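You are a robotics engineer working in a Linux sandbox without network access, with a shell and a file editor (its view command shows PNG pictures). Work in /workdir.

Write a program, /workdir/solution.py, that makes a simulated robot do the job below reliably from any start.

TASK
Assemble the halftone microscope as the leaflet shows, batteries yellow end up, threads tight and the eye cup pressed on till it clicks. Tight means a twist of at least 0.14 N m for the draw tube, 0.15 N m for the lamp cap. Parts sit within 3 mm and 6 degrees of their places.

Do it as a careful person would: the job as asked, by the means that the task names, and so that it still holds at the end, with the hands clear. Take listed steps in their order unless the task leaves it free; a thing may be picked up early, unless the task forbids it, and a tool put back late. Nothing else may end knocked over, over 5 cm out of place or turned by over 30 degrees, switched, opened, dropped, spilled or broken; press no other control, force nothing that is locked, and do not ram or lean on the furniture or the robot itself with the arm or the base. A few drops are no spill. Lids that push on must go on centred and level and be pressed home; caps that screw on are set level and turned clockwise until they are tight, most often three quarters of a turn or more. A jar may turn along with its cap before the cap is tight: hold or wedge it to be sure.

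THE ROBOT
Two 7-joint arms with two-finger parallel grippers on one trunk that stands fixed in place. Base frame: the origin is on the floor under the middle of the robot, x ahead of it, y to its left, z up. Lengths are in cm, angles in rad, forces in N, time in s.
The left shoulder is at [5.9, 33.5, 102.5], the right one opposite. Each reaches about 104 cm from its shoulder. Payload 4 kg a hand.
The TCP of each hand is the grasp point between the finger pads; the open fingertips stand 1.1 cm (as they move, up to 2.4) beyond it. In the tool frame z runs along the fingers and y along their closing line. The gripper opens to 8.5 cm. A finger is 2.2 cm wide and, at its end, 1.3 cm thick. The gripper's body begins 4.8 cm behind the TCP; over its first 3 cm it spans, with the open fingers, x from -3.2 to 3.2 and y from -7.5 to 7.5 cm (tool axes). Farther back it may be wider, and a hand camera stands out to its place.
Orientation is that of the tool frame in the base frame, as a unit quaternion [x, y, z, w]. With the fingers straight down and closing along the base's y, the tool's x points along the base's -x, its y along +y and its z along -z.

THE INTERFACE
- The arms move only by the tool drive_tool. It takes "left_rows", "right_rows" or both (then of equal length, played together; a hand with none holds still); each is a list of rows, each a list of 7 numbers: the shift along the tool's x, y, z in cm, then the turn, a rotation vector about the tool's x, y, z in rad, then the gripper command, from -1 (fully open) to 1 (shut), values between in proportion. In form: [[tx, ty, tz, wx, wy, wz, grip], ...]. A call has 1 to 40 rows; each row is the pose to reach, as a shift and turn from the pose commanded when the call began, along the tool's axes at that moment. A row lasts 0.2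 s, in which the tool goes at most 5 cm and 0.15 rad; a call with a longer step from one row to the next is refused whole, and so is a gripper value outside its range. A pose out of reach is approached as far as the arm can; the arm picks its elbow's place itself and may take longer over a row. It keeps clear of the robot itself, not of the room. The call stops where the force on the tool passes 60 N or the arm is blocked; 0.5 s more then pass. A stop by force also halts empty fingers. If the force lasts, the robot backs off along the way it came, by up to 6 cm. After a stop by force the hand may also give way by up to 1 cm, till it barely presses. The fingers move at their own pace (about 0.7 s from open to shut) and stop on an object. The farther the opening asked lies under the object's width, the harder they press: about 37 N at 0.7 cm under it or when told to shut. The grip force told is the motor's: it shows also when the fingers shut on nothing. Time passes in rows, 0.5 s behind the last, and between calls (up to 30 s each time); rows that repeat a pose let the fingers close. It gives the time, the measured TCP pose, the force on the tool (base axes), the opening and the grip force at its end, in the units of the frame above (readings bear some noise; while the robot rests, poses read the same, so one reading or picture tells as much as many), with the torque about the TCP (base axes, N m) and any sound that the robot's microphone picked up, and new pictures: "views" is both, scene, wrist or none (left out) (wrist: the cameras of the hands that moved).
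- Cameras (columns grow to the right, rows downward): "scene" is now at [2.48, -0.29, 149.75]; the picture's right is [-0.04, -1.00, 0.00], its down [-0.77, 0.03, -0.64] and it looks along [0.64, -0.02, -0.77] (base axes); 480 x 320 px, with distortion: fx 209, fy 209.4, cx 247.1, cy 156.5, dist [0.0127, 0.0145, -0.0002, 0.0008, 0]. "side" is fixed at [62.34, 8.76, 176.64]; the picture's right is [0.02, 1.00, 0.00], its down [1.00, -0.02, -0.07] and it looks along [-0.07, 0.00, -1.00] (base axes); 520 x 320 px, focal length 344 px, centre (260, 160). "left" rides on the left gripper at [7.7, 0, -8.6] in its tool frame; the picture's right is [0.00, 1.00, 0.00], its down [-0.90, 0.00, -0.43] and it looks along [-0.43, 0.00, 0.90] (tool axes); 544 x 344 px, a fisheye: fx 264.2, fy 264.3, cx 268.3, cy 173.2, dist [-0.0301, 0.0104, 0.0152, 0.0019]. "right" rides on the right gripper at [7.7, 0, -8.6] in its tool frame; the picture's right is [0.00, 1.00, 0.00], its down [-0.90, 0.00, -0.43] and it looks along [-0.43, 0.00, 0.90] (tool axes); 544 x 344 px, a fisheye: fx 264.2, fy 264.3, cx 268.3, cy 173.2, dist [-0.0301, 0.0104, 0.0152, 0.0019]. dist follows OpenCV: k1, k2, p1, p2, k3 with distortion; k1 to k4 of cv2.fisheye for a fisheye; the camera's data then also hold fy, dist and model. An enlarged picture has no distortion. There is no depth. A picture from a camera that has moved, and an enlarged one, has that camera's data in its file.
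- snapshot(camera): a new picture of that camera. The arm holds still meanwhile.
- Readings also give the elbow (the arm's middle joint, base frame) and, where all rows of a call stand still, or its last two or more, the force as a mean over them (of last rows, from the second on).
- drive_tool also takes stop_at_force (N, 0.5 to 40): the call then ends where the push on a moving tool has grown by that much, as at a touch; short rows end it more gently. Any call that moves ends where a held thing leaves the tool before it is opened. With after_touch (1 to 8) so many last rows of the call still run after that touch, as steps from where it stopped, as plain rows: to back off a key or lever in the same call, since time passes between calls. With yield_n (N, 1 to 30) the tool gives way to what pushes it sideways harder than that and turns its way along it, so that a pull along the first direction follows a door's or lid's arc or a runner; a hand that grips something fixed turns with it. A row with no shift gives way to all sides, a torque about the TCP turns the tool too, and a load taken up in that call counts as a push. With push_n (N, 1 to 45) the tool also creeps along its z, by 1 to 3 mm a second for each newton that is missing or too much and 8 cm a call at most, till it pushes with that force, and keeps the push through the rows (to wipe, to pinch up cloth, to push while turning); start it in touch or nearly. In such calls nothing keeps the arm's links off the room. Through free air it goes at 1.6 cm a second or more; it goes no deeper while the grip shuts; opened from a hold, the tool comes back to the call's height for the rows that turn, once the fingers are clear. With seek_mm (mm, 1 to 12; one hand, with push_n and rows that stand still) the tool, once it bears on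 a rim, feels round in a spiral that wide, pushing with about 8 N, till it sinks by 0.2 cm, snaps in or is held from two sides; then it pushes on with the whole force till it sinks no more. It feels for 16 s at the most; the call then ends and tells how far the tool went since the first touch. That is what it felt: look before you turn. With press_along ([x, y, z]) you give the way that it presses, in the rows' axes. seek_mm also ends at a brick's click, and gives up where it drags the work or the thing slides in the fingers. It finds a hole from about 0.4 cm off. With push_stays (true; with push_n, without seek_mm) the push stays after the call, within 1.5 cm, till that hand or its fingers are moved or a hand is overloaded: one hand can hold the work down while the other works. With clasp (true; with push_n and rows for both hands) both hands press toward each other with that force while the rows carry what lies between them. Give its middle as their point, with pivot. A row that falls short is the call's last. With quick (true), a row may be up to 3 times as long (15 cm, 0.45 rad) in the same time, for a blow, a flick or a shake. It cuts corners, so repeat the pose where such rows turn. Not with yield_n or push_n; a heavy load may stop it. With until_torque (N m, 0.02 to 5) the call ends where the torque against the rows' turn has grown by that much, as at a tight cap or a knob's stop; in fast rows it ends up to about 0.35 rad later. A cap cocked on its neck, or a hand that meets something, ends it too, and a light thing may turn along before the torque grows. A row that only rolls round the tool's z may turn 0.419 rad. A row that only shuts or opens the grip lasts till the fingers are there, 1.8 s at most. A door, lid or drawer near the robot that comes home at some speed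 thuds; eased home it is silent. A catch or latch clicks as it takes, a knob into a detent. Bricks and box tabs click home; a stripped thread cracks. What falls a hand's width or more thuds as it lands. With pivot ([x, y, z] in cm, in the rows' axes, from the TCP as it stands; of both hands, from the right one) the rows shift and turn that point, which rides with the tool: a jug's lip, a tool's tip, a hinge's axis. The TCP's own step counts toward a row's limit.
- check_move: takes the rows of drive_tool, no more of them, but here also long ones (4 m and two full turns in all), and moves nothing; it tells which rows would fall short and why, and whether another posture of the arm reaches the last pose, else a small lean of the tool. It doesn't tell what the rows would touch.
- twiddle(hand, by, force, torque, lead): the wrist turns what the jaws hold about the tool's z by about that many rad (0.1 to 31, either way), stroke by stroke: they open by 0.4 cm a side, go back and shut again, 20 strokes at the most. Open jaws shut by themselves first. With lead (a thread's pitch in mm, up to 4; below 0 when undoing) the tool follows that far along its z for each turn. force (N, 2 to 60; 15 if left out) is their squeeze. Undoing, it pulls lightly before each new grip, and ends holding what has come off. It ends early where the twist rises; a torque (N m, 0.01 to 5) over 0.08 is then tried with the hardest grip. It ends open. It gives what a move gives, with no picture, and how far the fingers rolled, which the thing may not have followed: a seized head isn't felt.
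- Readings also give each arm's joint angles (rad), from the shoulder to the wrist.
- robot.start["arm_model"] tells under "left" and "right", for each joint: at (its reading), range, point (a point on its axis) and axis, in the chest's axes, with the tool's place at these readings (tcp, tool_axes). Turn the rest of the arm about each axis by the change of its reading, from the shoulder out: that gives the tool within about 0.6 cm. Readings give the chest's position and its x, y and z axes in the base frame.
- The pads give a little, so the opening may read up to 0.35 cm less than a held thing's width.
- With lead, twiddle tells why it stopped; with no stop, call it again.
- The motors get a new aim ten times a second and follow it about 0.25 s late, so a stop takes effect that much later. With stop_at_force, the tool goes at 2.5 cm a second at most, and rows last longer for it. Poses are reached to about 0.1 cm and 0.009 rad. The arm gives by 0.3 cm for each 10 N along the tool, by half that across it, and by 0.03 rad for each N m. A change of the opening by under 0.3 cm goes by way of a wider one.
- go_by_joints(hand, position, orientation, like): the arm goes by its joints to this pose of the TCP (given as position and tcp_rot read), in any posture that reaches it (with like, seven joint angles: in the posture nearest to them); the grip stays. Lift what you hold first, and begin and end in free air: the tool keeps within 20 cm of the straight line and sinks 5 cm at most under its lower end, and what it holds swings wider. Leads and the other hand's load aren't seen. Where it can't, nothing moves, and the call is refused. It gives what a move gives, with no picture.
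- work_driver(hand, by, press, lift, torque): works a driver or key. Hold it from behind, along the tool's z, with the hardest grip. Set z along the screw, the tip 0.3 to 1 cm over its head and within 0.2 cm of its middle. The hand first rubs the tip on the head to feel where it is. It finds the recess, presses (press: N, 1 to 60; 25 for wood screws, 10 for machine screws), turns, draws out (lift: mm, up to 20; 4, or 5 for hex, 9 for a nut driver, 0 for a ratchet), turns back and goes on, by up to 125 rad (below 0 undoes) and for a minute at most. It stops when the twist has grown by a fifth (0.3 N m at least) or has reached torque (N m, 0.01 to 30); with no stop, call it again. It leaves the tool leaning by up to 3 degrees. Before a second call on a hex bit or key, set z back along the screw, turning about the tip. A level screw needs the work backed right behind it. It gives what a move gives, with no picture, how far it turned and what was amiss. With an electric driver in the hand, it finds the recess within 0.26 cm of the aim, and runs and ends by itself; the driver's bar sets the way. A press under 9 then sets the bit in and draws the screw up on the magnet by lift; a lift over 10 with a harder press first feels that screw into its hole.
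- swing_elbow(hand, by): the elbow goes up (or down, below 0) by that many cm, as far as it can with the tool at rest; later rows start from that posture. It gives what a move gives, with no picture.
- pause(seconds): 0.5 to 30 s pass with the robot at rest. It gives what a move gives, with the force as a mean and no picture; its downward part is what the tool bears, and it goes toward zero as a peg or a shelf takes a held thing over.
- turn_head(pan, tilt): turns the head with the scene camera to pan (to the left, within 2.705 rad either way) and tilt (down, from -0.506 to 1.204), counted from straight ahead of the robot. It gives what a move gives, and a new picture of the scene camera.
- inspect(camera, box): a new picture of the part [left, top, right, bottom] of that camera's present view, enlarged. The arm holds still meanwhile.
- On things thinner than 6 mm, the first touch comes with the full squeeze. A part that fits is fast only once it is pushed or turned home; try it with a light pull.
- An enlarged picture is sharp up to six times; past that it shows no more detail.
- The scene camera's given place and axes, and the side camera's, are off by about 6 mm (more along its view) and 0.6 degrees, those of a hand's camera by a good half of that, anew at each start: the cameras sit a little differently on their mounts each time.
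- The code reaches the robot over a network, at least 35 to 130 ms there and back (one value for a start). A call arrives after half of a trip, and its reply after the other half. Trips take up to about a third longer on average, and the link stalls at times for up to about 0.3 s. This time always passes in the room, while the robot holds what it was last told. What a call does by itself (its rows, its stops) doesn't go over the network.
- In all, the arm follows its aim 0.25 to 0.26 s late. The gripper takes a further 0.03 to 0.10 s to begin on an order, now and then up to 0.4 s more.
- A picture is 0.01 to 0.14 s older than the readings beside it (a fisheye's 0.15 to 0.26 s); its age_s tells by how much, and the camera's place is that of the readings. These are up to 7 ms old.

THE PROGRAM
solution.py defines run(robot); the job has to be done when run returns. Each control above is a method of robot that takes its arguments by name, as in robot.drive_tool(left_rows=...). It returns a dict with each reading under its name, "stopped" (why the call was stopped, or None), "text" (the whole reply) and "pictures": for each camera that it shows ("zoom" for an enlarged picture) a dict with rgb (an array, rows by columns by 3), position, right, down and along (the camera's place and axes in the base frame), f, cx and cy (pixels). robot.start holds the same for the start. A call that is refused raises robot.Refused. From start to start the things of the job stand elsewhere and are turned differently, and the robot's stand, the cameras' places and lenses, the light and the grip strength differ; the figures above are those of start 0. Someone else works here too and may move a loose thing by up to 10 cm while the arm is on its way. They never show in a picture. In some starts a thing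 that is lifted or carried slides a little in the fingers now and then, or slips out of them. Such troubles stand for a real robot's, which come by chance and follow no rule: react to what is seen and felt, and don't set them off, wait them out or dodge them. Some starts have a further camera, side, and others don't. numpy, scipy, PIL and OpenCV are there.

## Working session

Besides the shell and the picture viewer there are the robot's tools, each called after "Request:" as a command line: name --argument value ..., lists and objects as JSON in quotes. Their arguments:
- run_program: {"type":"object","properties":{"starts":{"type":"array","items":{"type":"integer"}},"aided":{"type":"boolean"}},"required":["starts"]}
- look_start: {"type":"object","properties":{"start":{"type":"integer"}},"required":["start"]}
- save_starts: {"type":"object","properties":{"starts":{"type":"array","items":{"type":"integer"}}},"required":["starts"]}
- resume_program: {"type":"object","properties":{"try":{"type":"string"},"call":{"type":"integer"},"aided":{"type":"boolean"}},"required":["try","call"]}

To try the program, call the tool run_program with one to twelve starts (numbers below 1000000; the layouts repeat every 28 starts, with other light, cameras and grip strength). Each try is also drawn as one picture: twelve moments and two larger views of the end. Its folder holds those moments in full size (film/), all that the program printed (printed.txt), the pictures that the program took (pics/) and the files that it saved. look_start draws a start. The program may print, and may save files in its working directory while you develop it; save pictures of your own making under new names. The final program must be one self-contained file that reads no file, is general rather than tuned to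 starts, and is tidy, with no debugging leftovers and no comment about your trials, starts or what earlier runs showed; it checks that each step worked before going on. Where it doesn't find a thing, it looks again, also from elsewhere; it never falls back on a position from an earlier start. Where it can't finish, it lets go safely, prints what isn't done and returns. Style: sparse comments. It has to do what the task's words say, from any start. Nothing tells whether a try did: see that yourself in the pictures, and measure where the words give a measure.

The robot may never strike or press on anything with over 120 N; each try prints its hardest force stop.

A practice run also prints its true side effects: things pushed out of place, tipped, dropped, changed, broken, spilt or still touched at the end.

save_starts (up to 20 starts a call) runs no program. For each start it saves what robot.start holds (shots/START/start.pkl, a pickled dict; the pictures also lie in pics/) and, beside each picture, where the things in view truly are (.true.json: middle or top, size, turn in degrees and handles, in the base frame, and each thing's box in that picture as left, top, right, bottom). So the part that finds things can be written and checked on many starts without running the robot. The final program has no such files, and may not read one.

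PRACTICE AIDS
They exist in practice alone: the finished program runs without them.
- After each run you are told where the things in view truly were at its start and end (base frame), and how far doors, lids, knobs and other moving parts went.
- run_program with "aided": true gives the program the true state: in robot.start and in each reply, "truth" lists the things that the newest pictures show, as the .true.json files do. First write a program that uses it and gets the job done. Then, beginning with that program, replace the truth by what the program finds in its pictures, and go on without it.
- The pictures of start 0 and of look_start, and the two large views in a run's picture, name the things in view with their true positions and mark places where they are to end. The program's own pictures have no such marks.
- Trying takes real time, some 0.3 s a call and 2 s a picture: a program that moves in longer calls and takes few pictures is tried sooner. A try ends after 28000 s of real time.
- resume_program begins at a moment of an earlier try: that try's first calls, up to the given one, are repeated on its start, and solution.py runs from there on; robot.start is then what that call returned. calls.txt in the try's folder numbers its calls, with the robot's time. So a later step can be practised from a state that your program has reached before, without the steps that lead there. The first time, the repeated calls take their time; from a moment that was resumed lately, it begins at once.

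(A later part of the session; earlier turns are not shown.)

View /workdir/v/a.png

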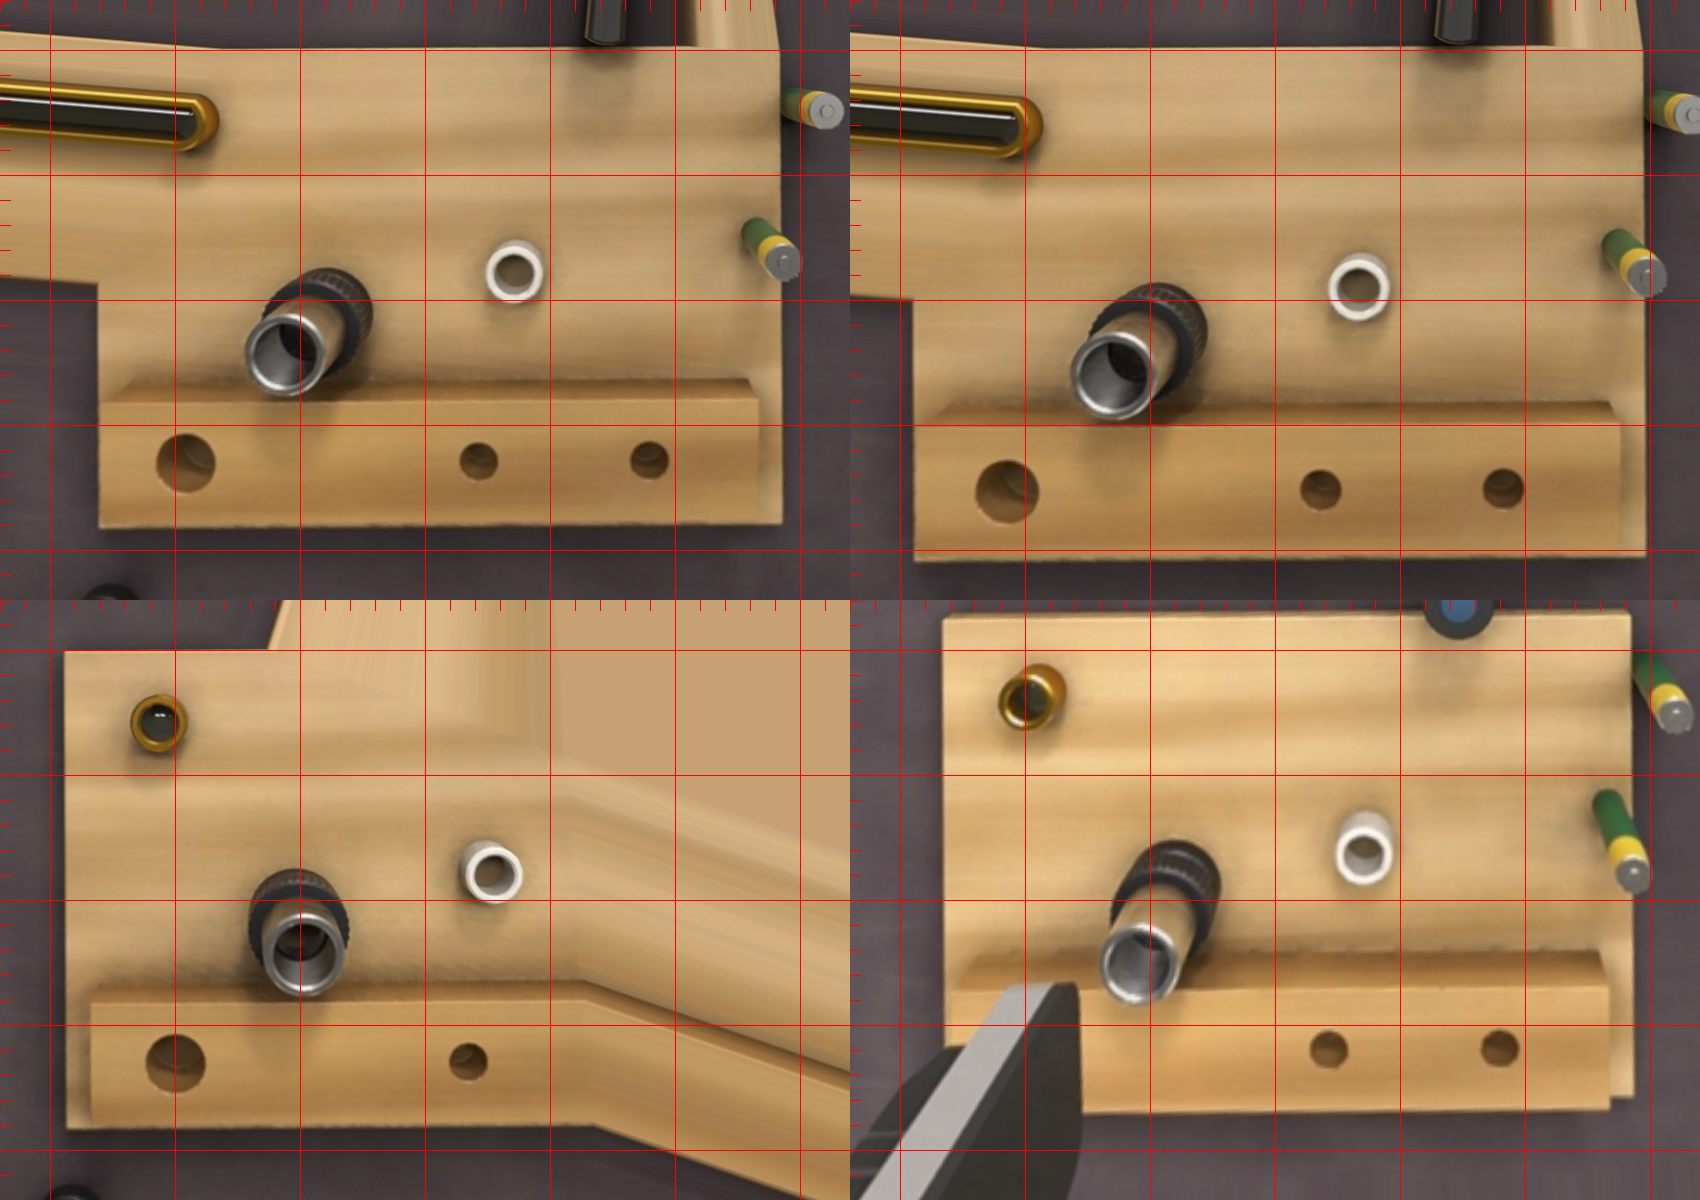

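```bash
cd /workdir && ls -la . src dev runs | head -100 && cat src/00_head.py src/10_shapes.py
```

```text
.:
total 72
drwxr-xr-x  9 agent agent  4096 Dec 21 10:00 .
drwxr-xr-x 22 root  root   4096 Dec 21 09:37 ..
drwxr-xr-x  2 agent agent  4096 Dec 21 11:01 dev
-rw-r--r--  1 agent agent   779 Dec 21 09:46 mont.py
drwxr-xr-x  2 agent agent  4096 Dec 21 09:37 pics
drwxr-xr-x 32 agent agent  4096 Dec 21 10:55 runs
drwxr-xr-x 27 agent agent  4096 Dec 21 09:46 shots
-rw-r--r--  1 agent agent 28384 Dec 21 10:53 solution.py
drwxr-xr-x  2 agent agent  4096 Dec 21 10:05 src
drwxr-xr-x  3 agent agent  4096 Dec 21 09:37 start0
-rw-r--r--  1 agent agent   636 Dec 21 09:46 tr.py
drwxr-xr-x  2 agent agent  4096 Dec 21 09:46 v

dev:
total 1724
drwxr-xr-x 2 agent agent    4096 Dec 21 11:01 .
drwxr-xr-x 9 agent agent    4096 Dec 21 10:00 ..
-rw-r--r-- 1 agent agent    2674 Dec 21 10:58 a1.py
-rw-r--r-- 1 agent agent    1947 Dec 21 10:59 a2.py
-rw-r--r-- 1 agent agent     719 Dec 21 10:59 a3.py
-rw-r--r-- 1 agent agent    2235 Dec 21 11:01 a4.py
-rw-r--r-- 1 agent agent    2758 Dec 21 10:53 c1.py
-rw-r--r-- 1 agent agent 1558053 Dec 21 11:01 colours.pkl
-rw-r--r-- 1 agent agent    1259 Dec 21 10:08 dbg.py
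-rw-r--r-- 1 agent agent     922 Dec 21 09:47 e1.py
-rw-r--r-- 1 agent agent    2092 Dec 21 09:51 e2.py
-rw-r--r-- 1 agent agent    1269 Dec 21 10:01 e3.py
-rw-r--r-- 1 agent agent    5538 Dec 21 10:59 env.py
-rw-r--r-- 1 agent agent   55042 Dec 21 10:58 fits.pkl
-rw-r--r-- 1 agent agent   58049 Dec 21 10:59 fits2.pkl
-rw-r--r-- 1 agent agent    2763 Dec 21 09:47 lib0.py
-rw-r--r-- 1 agent agent    2751 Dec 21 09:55 meas.py
-rw-r--r-- 1 agent agent     264 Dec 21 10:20 resume.py
-rw-r--r-- 1 agent agent    4462 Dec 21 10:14 x1.py
-rw-r--r-- 1 agent agent    2800 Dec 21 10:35 x1lib.py
-rw-r--r-- 1 agent agent     712 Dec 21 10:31 x2.py
-rw-r--r-- 1 agent agent    1940 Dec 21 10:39 x3.py

runs:
total 128
drwxr-xr-x 32 agent agent 4096 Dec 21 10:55 .
drwxr-xr-x  9 agent agent 4096 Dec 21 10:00 ..
drwxr-xr-x  4 agent agent 4096 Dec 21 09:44 002_start0
drwxr-xr-x  4 agent agent 4096 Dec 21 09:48 004_start0
drwxr-xr-x  4 agent agent 4096 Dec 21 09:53 005_start0
drwxr-xr-x  4 agent agent 4096 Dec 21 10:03 006_start0
drwxr-xr-x  4 agent agent 4096 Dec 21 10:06 007_start4
drwxr-xr-x  4 agent agent 4096 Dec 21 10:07 008_start4
drwxr-xr-x  4 agent agent 4096 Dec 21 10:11 009_start4
drwxr-xr-x  4 agent agent 4096 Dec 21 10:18 010_start4
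drwxr-xr-x  4 agent agent 4096 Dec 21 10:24 011_start4
drwxr-xr-x  4 agent agent 4096 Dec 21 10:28 012_start4
drwxr-xr-x  4 agent agent 4096 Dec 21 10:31 013_start4
drwxr-xr-x  4 agent agent 4096 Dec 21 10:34 014_start4
drwxr-xr-x  4 agent agent 4096 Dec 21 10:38 015_start4
drwxr-xr-x  4 agent agent 4096 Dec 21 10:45 016_start4
drwxr-xr-x  4 agent agent 4096 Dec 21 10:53 017_start0
drwxr-xr-x  4 agent agent 4096 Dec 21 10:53 017_start15
drwxr-xr-x  4 agent agent 4096 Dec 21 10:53 017_start18
drwxr-xr-x  4 agent agent 4096 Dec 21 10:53 017_start8
drwxr-xr-x  4 agent agent 4096 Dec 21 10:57 018_start1
drwxr-xr-x  4 agent agent 4096 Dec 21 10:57 018_start11
drwxr-xr-x  4 agent agent 4096 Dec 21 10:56 018_start13
drwxr-xr-x  4 agent agent 4096 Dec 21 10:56 018_start14
drwxr-xr-x  4 agent agent 4096 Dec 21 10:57 018_start16
drwxr-xr-x  4 agent agent 4096 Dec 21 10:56 018_start19
drwxr-xr-x  4 agent agent 4096 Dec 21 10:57 018_start2
drwxr-xr-x  4 agent agent 4096 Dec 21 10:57 018_start3
drwxr-xr-x  4 agent agent 4096 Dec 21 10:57 018_start32
drwxr-xr-x  4 agent agent 4096 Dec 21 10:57 018_start5
drwxr-xr-x  4 agent agent 4096 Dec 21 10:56 018_start7
drwxr-xr-x  4 agent agent 4096 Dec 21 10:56 018_start9

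src:
total 44
drwxr-xr-x 2 agent agent 4096 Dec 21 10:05 .
drwxr-xr-x 9 agent agent 4096 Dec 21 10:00 ..
-rw-r--r-- 1 agent agent 1790 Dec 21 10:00 00_head.py
-rw-r--r-- 1 agent agent 5058 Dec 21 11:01 10_shapes.py
-rw-r--r-- 1 agent agent 6054 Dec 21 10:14 20_view.py
-rw-r--r-- 1 agent agent 4514 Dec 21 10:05 25_match.py
-rw-r--r-- 1 agent agent 6994 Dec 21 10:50 30_hand.py
"""Assembles the halftone microscope. Lengths in cm, angles in rad, forces in N."""
from dataclasses import dataclass, field
from itertools import product

import cv2
import numpy as np
from scipy import ndimage
from scipy.optimize import least_squares
from scipy.spatial.transform import Rotation

UP = np.array([0.0, 0.0, 1.0])


class Trouble(Exception):
    """A step went wrong in a way that another try may mend."""


def unit(v):
    return v / np.linalg.norm(v, axis=-1, keepdims=True)


def turn(rotvec):
    return Rotation.from_rotvec(rotvec).as_matrix()


def rotvec(matrix):
    return Rotation.from_matrix(matrix).as_rotvec()


def heading(angle):
    return np.stack([np.cos(angle), np.sin(angle), np.zeros_like(angle)], axis=-1)


def angle_between(a, b):
    return float(np.arctan2(np.linalg.norm(np.cross(a, b)), a @ b))


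def swing(a, b):
    """The shortest rotation that takes direction a to direction b."""
    hinge = np.cross(a, b)
    if np.linalg.norm(hinge) < 1e-9:
        hinge = np.cross(a, [0.6, 0.8, 0.0])
    return turn(unit(hinge) * angle_between(a, b))


@dataclass
class Pose:
    p: np.ndarray
    R: np.ndarray = field(default_factory=lambda: np.eye(3))

    @property
    def axis(self):
        return self.R[:, 2]

    def __mul__(self, other):
        return Pose(self.p + self.R @ other.p, self.R @ other.R)

    def inverse(self):
        return Pose(-self.R.T @ self.p, self.R.T)

    def to_base(self, points):
        return points @ self.R.T + self.p

    def to_own(self, points):
        return (points - self.p) @ self.R

    def shifted(self, by):
        return Pose(self.p + by, self.R)

    def toward(self, other, share):
        return Pose(self.p + share * (other.p - self.p), self.R @ turn(share * rotvec(self.R.T @ other.R)))


# ---------------------------------------------------------------- shapes

class Lathed:
    """A solid of revolution about z. Corners are (radius, height, paint of the face that follows)."""

    GRID = 50

    def __init__(self, *corners):
        self.outline = np.array([c[:2] for c in corners], float)
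        self.paints = [c[2] if len(c) > 2 else None for c in corners]
        self.radius, self.height = self.outline.max(axis=0)
        self.outline[:, 1] -= self.height / 2
        self.size = float(np.hypot(2 * self.radius, self.height))
        cells = self.cells(self.outline[:, 0], self.outline[:, 1])
        solid = np.zeros(cells.max(axis=0)[::-1] + 3, np.uint8)
        cv2.fillPoly(solid, [cells], 1)
        self.solid = cv2.erode(solid, np.ones((3, 3), np.uint8)) > 0

    def cells(self, r, z):
        return np.rint(np.stack([r, z + self.height / 2 + 0.04], axis=-1) * self.GRID).astype(np.int32)

    def faces(self):
        return zip(self.outline, np.roll(self.outline, -1, axis=0), self.paints)

    def seen(self, points, eye):
        steps = np.r_[0.04:0.6:0.06, 0.6:self.size:0.18]
        ray = points[:, None] + steps[:, None] * unit(eye - points)[:, None]
        cells = np.clip(self.cells(np.hypot(ray[..., 0], ray[..., 1]), ray[..., 2]),
                        0, np.array(self.solid.shape[::-1]) - 1)
        return ~self.solid[cells[..., 1], cells[..., 0]].any(axis=1)

    def edges(self, eye, step):
        """Points and tangents of the edges that show from the eye."""
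        points, tangents = [], []
        for (r, z), (r2, z2), _ in self.faces():
            if r > 0:
                out = heading(np.linspace(0, 2 * np.pi, int(2 * np.pi * r / step) + 1, endpoint=False))
                points.append(r * out + z * UP)
                tangents.append(out[:, [1, 0, 2]] * [-1, 1, 0])
            if r == r2 and z2 > z + 0.25 and np.hypot(*eye[:2]) > r + 1:
                along = np.arange(z + step / 2, z2, step)[:, None] * UP
                for side in (-1, 1):
                    limb = np.arctan2(eye[1], eye[0]) + side * np.arccos(r / np.hypot(*eye[:2]))
                    points.append(r * heading(limb) + along)
                    tangents.append(np.tile(UP, (len(along), 1)))
        points, tangents = np.concatenate(points), np.concatenate(tangents)
        keep = self.seen(points, eye)
        return points[keep], tangents[keep]

    def patches(self, eye, step):
        """Points that show from the eye, by paint."""
        found = {}
        for a, b, paint in self.faces():
            if paint:
                count = int(np.linalg.norm(b - a) / step) + 1
                for r, z in a + (np.arange(count)[:, None] + 0.5) / count * (b - a):
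                    out = heading(np.linspace(0, 2 * np.pi, int(2 * np.pi * r / step) + 1, endpoint=False))
                    points, normals = r * out + z * UP, (b - a)[1] * out - (b - a)[0] * UP
                    found.setdefault(paint, []).append(points[(unit(normals) * unit(eye - points)).sum(1) > 0.35])
        found = {paint: np.concatenate(points) for paint, points in found.items()}
        return {paint: points[self.seen(points, eye)] for paint, points in found.items()}


def ring(paint, bore):
    return Lathed((bore, 0.1), (bore + 0.1, 0, paint), (1.1, 0), (1.195, 0.1, paint), (1.195, 1.3), (1.1, 1.4, paint),
                  (bore + 0.1, 1.4), (bore, 1.3))


SHAPES = {
    "objective lens": ring("gold", 0.8),
    "spacer ring": ring("white", 0.85),
    "scale ring": ring("red", 0.8),
    "draw tube": Lathed((1.7, 0, "black"), (1.9, 0), (1.98, 0.08, "black"), (1.98, 0.98), (2.05, 1.06, "black"),
                        (2.05, 2.1), (1.94, 2.22, "black"), (1.53, 2.22), (1.53, 4.68), (1.44, 4.8), (1.28, 4.8),
                        (1.18, 4.69), (1.18, 1.06), (1.7, 1.06)),
    "eyepiece": Lathed((0, 0), (1.04, 0), (1.14, 0.11), (1.14, 2.0), (1.44, 2.0, "black"), (1.44, 3.9),
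                       (1.35, 4.0, "black"), (0.7, 4.0, "glass"), (0, 4.0)),
    "eye cup": Lathed((1.47, 0.08), (1.55, 0, "blue"), (1.77, 0), (1.85, 0.08, "blue"), (1.87, 0.74), (1.77, 0.85),
                      (1.91, 1.0), (1.95, 1.2, "blue"), (1.95, 1.9), (1.87, 2.0, "blue"), (1.68, 2.0),
                      (1.61, 1.88, "blue"), (1.61, 1.15, "blue"), (1.03, 1.2), (0.95, 1.1), (0.95, 0.85, "blue"),
                      (1.47, 0.85, "blue")),
    "battery": Lathed((0, 0), (0.65, 0), (0.71, 0.06, "green"), (0.71, 3.58, "yellow"), (0.71, 4.82), (0.65, 4.9),
                      (0.26, 4.92), (0.26, 5.0), (0, 5.0)),
    "lamp cap": Lathed((1.2, 0, "black"), (1.44, 0), (1.5, 0.06, "black"), (1.5, 0.95, "black"), (1.52, 1.95),
                       (1.4, 2.1, "black"), (0, 2.1), (0, 1.2, "black"), (1.2, 1.2)),
}
BARREL = Lathed((1.232, 0), (2.0, 0), (2.0, 2.5), (1.9, 2.6), (1.8, 2.6, "black"), (1.8, 5.5), (1.71, 5.6),
                (1.6, 5.6), (1.6, 6.5), (1.5, 6.6), (1.332, 6.6), (1.232, 6.5))
LAMP_TUBE = Lathed((0.752, 0), (1.1, 0), (1.1, 9.8), (1.12, 10.5), (1.015, 10.6), (0.852, 10.6), (0.752, 10.5))
```

```bash
cd /workdir && cat src/20_view.py src/25_match.py
```

```text
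# ---------------------------------------------------------------- pictures

CAMERA = Pose(np.array([7.66, 0.0, -8.605]), turn([0, -0.4435, 0]) @ turn(UP * np.pi / 2))


@dataclass
class Lens:
    """What has been learnt about a hand camera: errors of its mount and its told place, and the table's colour."""
    mount: Pose = field(default_factory=lambda: Pose(np.zeros(3)))
    offset: np.ndarray = field(default_factory=lambda: np.zeros(3))
    table_colour: np.ndarray = None


class View:
    """An enlarged picture, which is a plain pinhole view."""

    def __init__(self, picture, lens):
        self.rgb, self.lens = picture["rgb"], lens
        axes = np.array([picture["right"], picture["down"], picture["along"]], float).T
        self.told = Pose(np.array(picture["position"], float), Rotation.from_matrix(axes).as_matrix())
        self.f, self.centre = picture["f"], np.array([picture["cx"], picture["cy"]]) - 0.5
        self.level = self.rgb.astype(np.float32) + 10
        self.log = np.log(self.level)

    @property
    def camera(self):
        return self.told.shifted(-self.lens.offset) * self.lens.mount

    @property
    def tool(self):
        return self.told.shifted(-self.lens.offset) * CAMERA.inverse()

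    def project(self, points):
        local = self.camera.to_own(points)
        return self.f * local[..., :2] / np.maximum(local[..., 2:], 0.1) + self.centre

    def inside(self, pixels, margin=2):
        return ((pixels > margin) & (pixels < np.array(self.rgb.shape[1::-1]) - 1 - margin)).all(axis=-1)

    def scale(self, point):
        return self.f / self.camera.to_own(point)[2]

    def outline(self, shape, pose, step):
        """The shape's edges here: points in the base frame, their pixels and the normals there."""
        points, tangents = shape.edges(pose.to_own(self.camera.p), step)
        points, ahead = pose.to_base(points), pose.to_base(points + 1e-3 * tangents)
        pixels = self.project(points)
        return points, pixels, unit(self.project(ahead) - pixels + 1e-12)[:, ::-1] * [1, -1]

    def nearest_edges(self, pixels, normals, reach):
        """How far along each normal the picture has an edge, and how clear that edge is."""
        blur = max(0.8, reach / 5)
        image = cv2.GaussianBlur(self.level, (0, 0), blur)
        offsets = np.linspace(-1.2 * reach, 1.2 * reach, 25)
        line = pixels[:, None] + offsets[:, None] * normals[:, None]

        def slope(step):
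            ahead, behind = (sample(image, line + s * step[:, None]) for s in (blur, -blur))
            return np.linalg.norm(ahead - behind, axis=-1)

        across = slope(normals)
        middle = across[:, 1:-1]
        peaks = (middle >= across[:, 2:]) & (middle > across[:, :-2])
        clear = np.maximum(across - slope(normals[:, ::-1] * [1, -1]), 0) / (sample(image, line).mean(axis=-1) + 10)
        clear = clear[:, 1:-1]
        clear = peaks * clear ** 2 / (clear ** 2 + 0.07 ** 2)
        best = np.argmax(clear * np.exp(-(offsets[1:-1] / reach) ** 2), axis=1)
        rows = np.arange(len(best))
        a, b, c = (across[rows, best + k] for k in range(3))
        found = offsets[best + 1] + (offsets[1] - offsets[0]) * 0.5 * (a - c) / np.minimum(a - 2 * b + c, -1e-6)
        return np.clip(found, -2 * reach, 2 * reach), clear[rows, best] * self.inside(pixels)


def sample(image, pixels):
    pixels = pixels.astype(np.float32)
    return cv2.remap(image, pixels[..., 0], pixels[..., 1], cv2.INTER_LINEAR, borderMode=cv2.BORDER_REPLICATE)


FREE = np.array([1, 1, 1, 0.3, 0.3, 0.3])
LEVEL = np.array([1, 1, 1, 1e-5, 1e-5, 0.3])
SLIDING = np.array([1, 1, 1e-3, 1e-5, 1e-5, 0.3])


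def edge_equations(view, shape, pose, reach):
    """Weighted linear equations, in cm, for a shift and turn of the pose and of the camera's mount."""
    scale = view.scale(pose.p)
    points, pixels, normals = view.outline(shape, pose, shape.size / 40)
    found, clear = view.nearest_edges(pixels, normals, max(reach * scale, 2.0))
    local = view.camera.to_own(points)
    slope = np.c_[normals, -(normals * local[:, :2]).sum(axis=1) / local[:, 2]] * view.f / local[:, 2:] / scale
    in_base = slope @ view.camera.R.T
    terms = np.c_[in_base, np.cross(points - pose.p, in_base), -slope, -np.cross(local, slope)]
    return terms, found / scale, clear, view.inside(pixels)


def refine(views, things, slack=FREE, reaches=(0.25, 0.2, 0.14, 0.1, 0.07, 0.05, 0.05), learn_mount=False):
    """Draws each (shape, pose) onto the pictures' edges; gives the poses and the share of edges met."""
    shapes, poses = zip(*things)
    mount_slack = np.repeat([0.3, 0.006], 3) if learn_mount else np.full(6, 1e-7)
    stiffness = np.diag(np.r_[np.tile(slack, len(things)), mount_slack] ** -2.0)
    moved = np.zeros(len(stiffness))
    for reach in reaches:
        rows, met = [], np.zeros((len(things), 2))
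        for view, k in product(views, range(len(things))):
            terms, found, clear, inside = edge_equations(view, shapes[k], poses[k], reach)
            row = np.zeros((len(found), len(moved) + 2))
            row[:, 6 * k:6 * k + 6], row[:, -8:] = terms[:, :6], np.c_[terms[:, 6:], found, clear]
            rows.append(row)
            met[k] += clear @ np.exp(-(found / max(0.04, 1 / view.scale(poses[k].p))) ** 2), inside.sum()
        rows = np.concatenate(rows)
        terms, found, clear = rows[:, :-2], rows[:, -2], rows[:, -1]
        step = np.zeros(len(moved))
        for _ in range(4):
            weight = clear / (1 + ((found - terms @ step) / (0.3 * reach)) ** 2) / 0.1 ** 2
            step = np.linalg.solve(terms.T @ (terms * weight[:, None]) + stiffness,
                                   terms.T @ (weight * found) - stiffness @ moved)
        moved += step
        step = step.reshape(-1, 6)
        poses = [Pose(pose.p + s[:3], turn(s[3:]) @ pose.R) for pose, s in zip(poses, step)]
        if learn_mount:
            views[0].lens.mount = views[0].lens.mount * Pose(step[-1, :3], turn(step[-1, 3:]))
    return poses, met[:, 0] / np.maximum(met[:, 1], 1)


def ramp(x, zero, one):
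    return np.clip((x - zero) / (one - zero), 0, 1)


def paint_maps(log, table_colour):
    """How well each pixel fits each paint, judged against the colour of the table cloth."""
    tone = log - table_colour
    red, blue = tone[..., 0] - tone[..., 1], tone[..., 2] - tone[..., 1]
    return {}


class Evidence:
    """A small copy of a view round a point: edge directions and paints, to be matched with templates."""

    def __init__(self, view, point, span, density):
        self.view, self.zoom = view, density / view.scale(point)
        self.side = int(2 * span * density) | 1
        self.corner = view.project(point) - (self.side // 2) / self.zoom
        grid = self.corner + np.dstack(np.mgrid[:self.side, :self.side][::-1]) / self.zoom
        log = sample(cv2.GaussianBlur(view.log, (0, 0), max(0.6, 0.5 / self.zoom)), grid)
        inside = view.inside(grid)
        dx, dy = (cv2.Sobel(log, cv2.CV_32F, *order, scale=1 / 8) for order in ((1, 0), (0, 1)))
        xx, yy, xy = ((a * b).sum(axis=2) for a, b in ((dx, dx), (dy, dy), (dx, dy)))
        edges = np.dstack([xx - yy, 2 * xy]) * (inside / (xx + yy + 0.04 ** 2))[..., None]
        self.edges = cv2.GaussianBlur(edges.astype(np.float32), (0, 0), 0.6)
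        self.paints = {paint: (fit * inside).astype(np.float32)
                       for paint, fit in paint_maps(log, view.lens.table_colour).items()}
        self.step, self.density = 1.5 / density, density

    def match(self, image, offsets, values):
        half = int(np.abs(offsets).max()) + 2
        kernel = np.zeros((2 * half + 1, 2 * half + 1), np.float32)
        cells = np.rint(offsets).astype(int) + half
        np.add.at(kernel, (cells[:, 1], cells[:, 0]), values)
        return cv2.filter2D(image, -1, kernel, borderType=cv2.BORDER_CONSTANT)

    def scores(self, shape, pose):
        """The match of the shape, turned as in the pose, with its middle at each pixel."""
        middle = self.view.project(pose.p)
        _, pixels, normals = self.view.outline(shape, pose, self.step)
        offsets, (nx, ny) = (pixels - middle) * self.zoom, normals.T
        total = (self.match(self.edges[..., 0], offsets, nx * nx - ny * ny)
                 + self.match(self.edges[..., 1], offsets, 2 * nx * ny)) / len(pixels)
        patches = shape.patches(pose.to_own(self.view.camera.p), 2 * self.step) if self.paints else {}
        weights = {paint: np.sqrt(len(points)) for paint, points in patches.items() if len(points)}
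        for paint, weight in weights.items():
            offsets = (self.view.project(pose.to_base(patches[paint])) - middle) * self.zoom
            total += self.match(self.paints[paint], offsets, 0.5 / weight / sum(weights.values()))
        return total

    def pixels(self, points):
        return ((self.view.project(points) - self.corner) * self.zoom).astype(np.float32)


def directions(step, tilts=(0, np.pi)):
    """Axes spread evenly over a band of tilts from upright."""
    axes = []
    for tilt in np.linspace(*tilts, int(round((tilts[1] - tilts[0]) / step)) + 1):
        around = np.linspace(0, 2 * np.pi, int(2 * np.pi * np.sin(tilt) / step) + 1, endpoint=False)
        axes += list(np.sin(tilt) * heading(around) + np.cos(tilt) * UP)
    return axes


def depth_below(shape, axis):
    """How far the lowest point lies under the middle."""
    return float((shape.outline[:, 0] * np.hypot(*axis[:2]) - shape.outline[:, 1] * axis[2]).max())


def search(views, shape, near, reach, axes, floors):
    """The best (score, pose) for each axis, with the middle near a place and the lowest point on one of the floors."""
    density = 44 / shape.size
    evidence = [Evidence(view, near, reach + shape.size / 2 + 1, density) for view in views]
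    steps = np.arange(-reach, reach + 1e-6, 0.8 / density)
    grid = np.stack(np.meshgrid(near[0] + steps, near[1] + steps, floors), axis=-1).reshape(len(steps), -1, 3)
    found, pixels = [], {}
    for axis in axes:
        lift = round(depth_below(shape, axis), 2)
        if lift not in pixels:
            pixels[lift] = [e.pixels(grid + lift * UP) for e in evidence]
        pose = Pose(np.r_[near[:2], np.median(floors) + lift], swing(UP, axis))
        total = sum(sample(e.scores(shape, pose), at) for e, at in zip(evidence, pixels[lift])) / len(views)
        best = np.unravel_index(np.argmax(total), total.shape)
        found.append((float(total[best]), Pose(grid[best] + lift * UP, pose.R)))
    return sorted(found, key=lambda hit: -hit[0])
```

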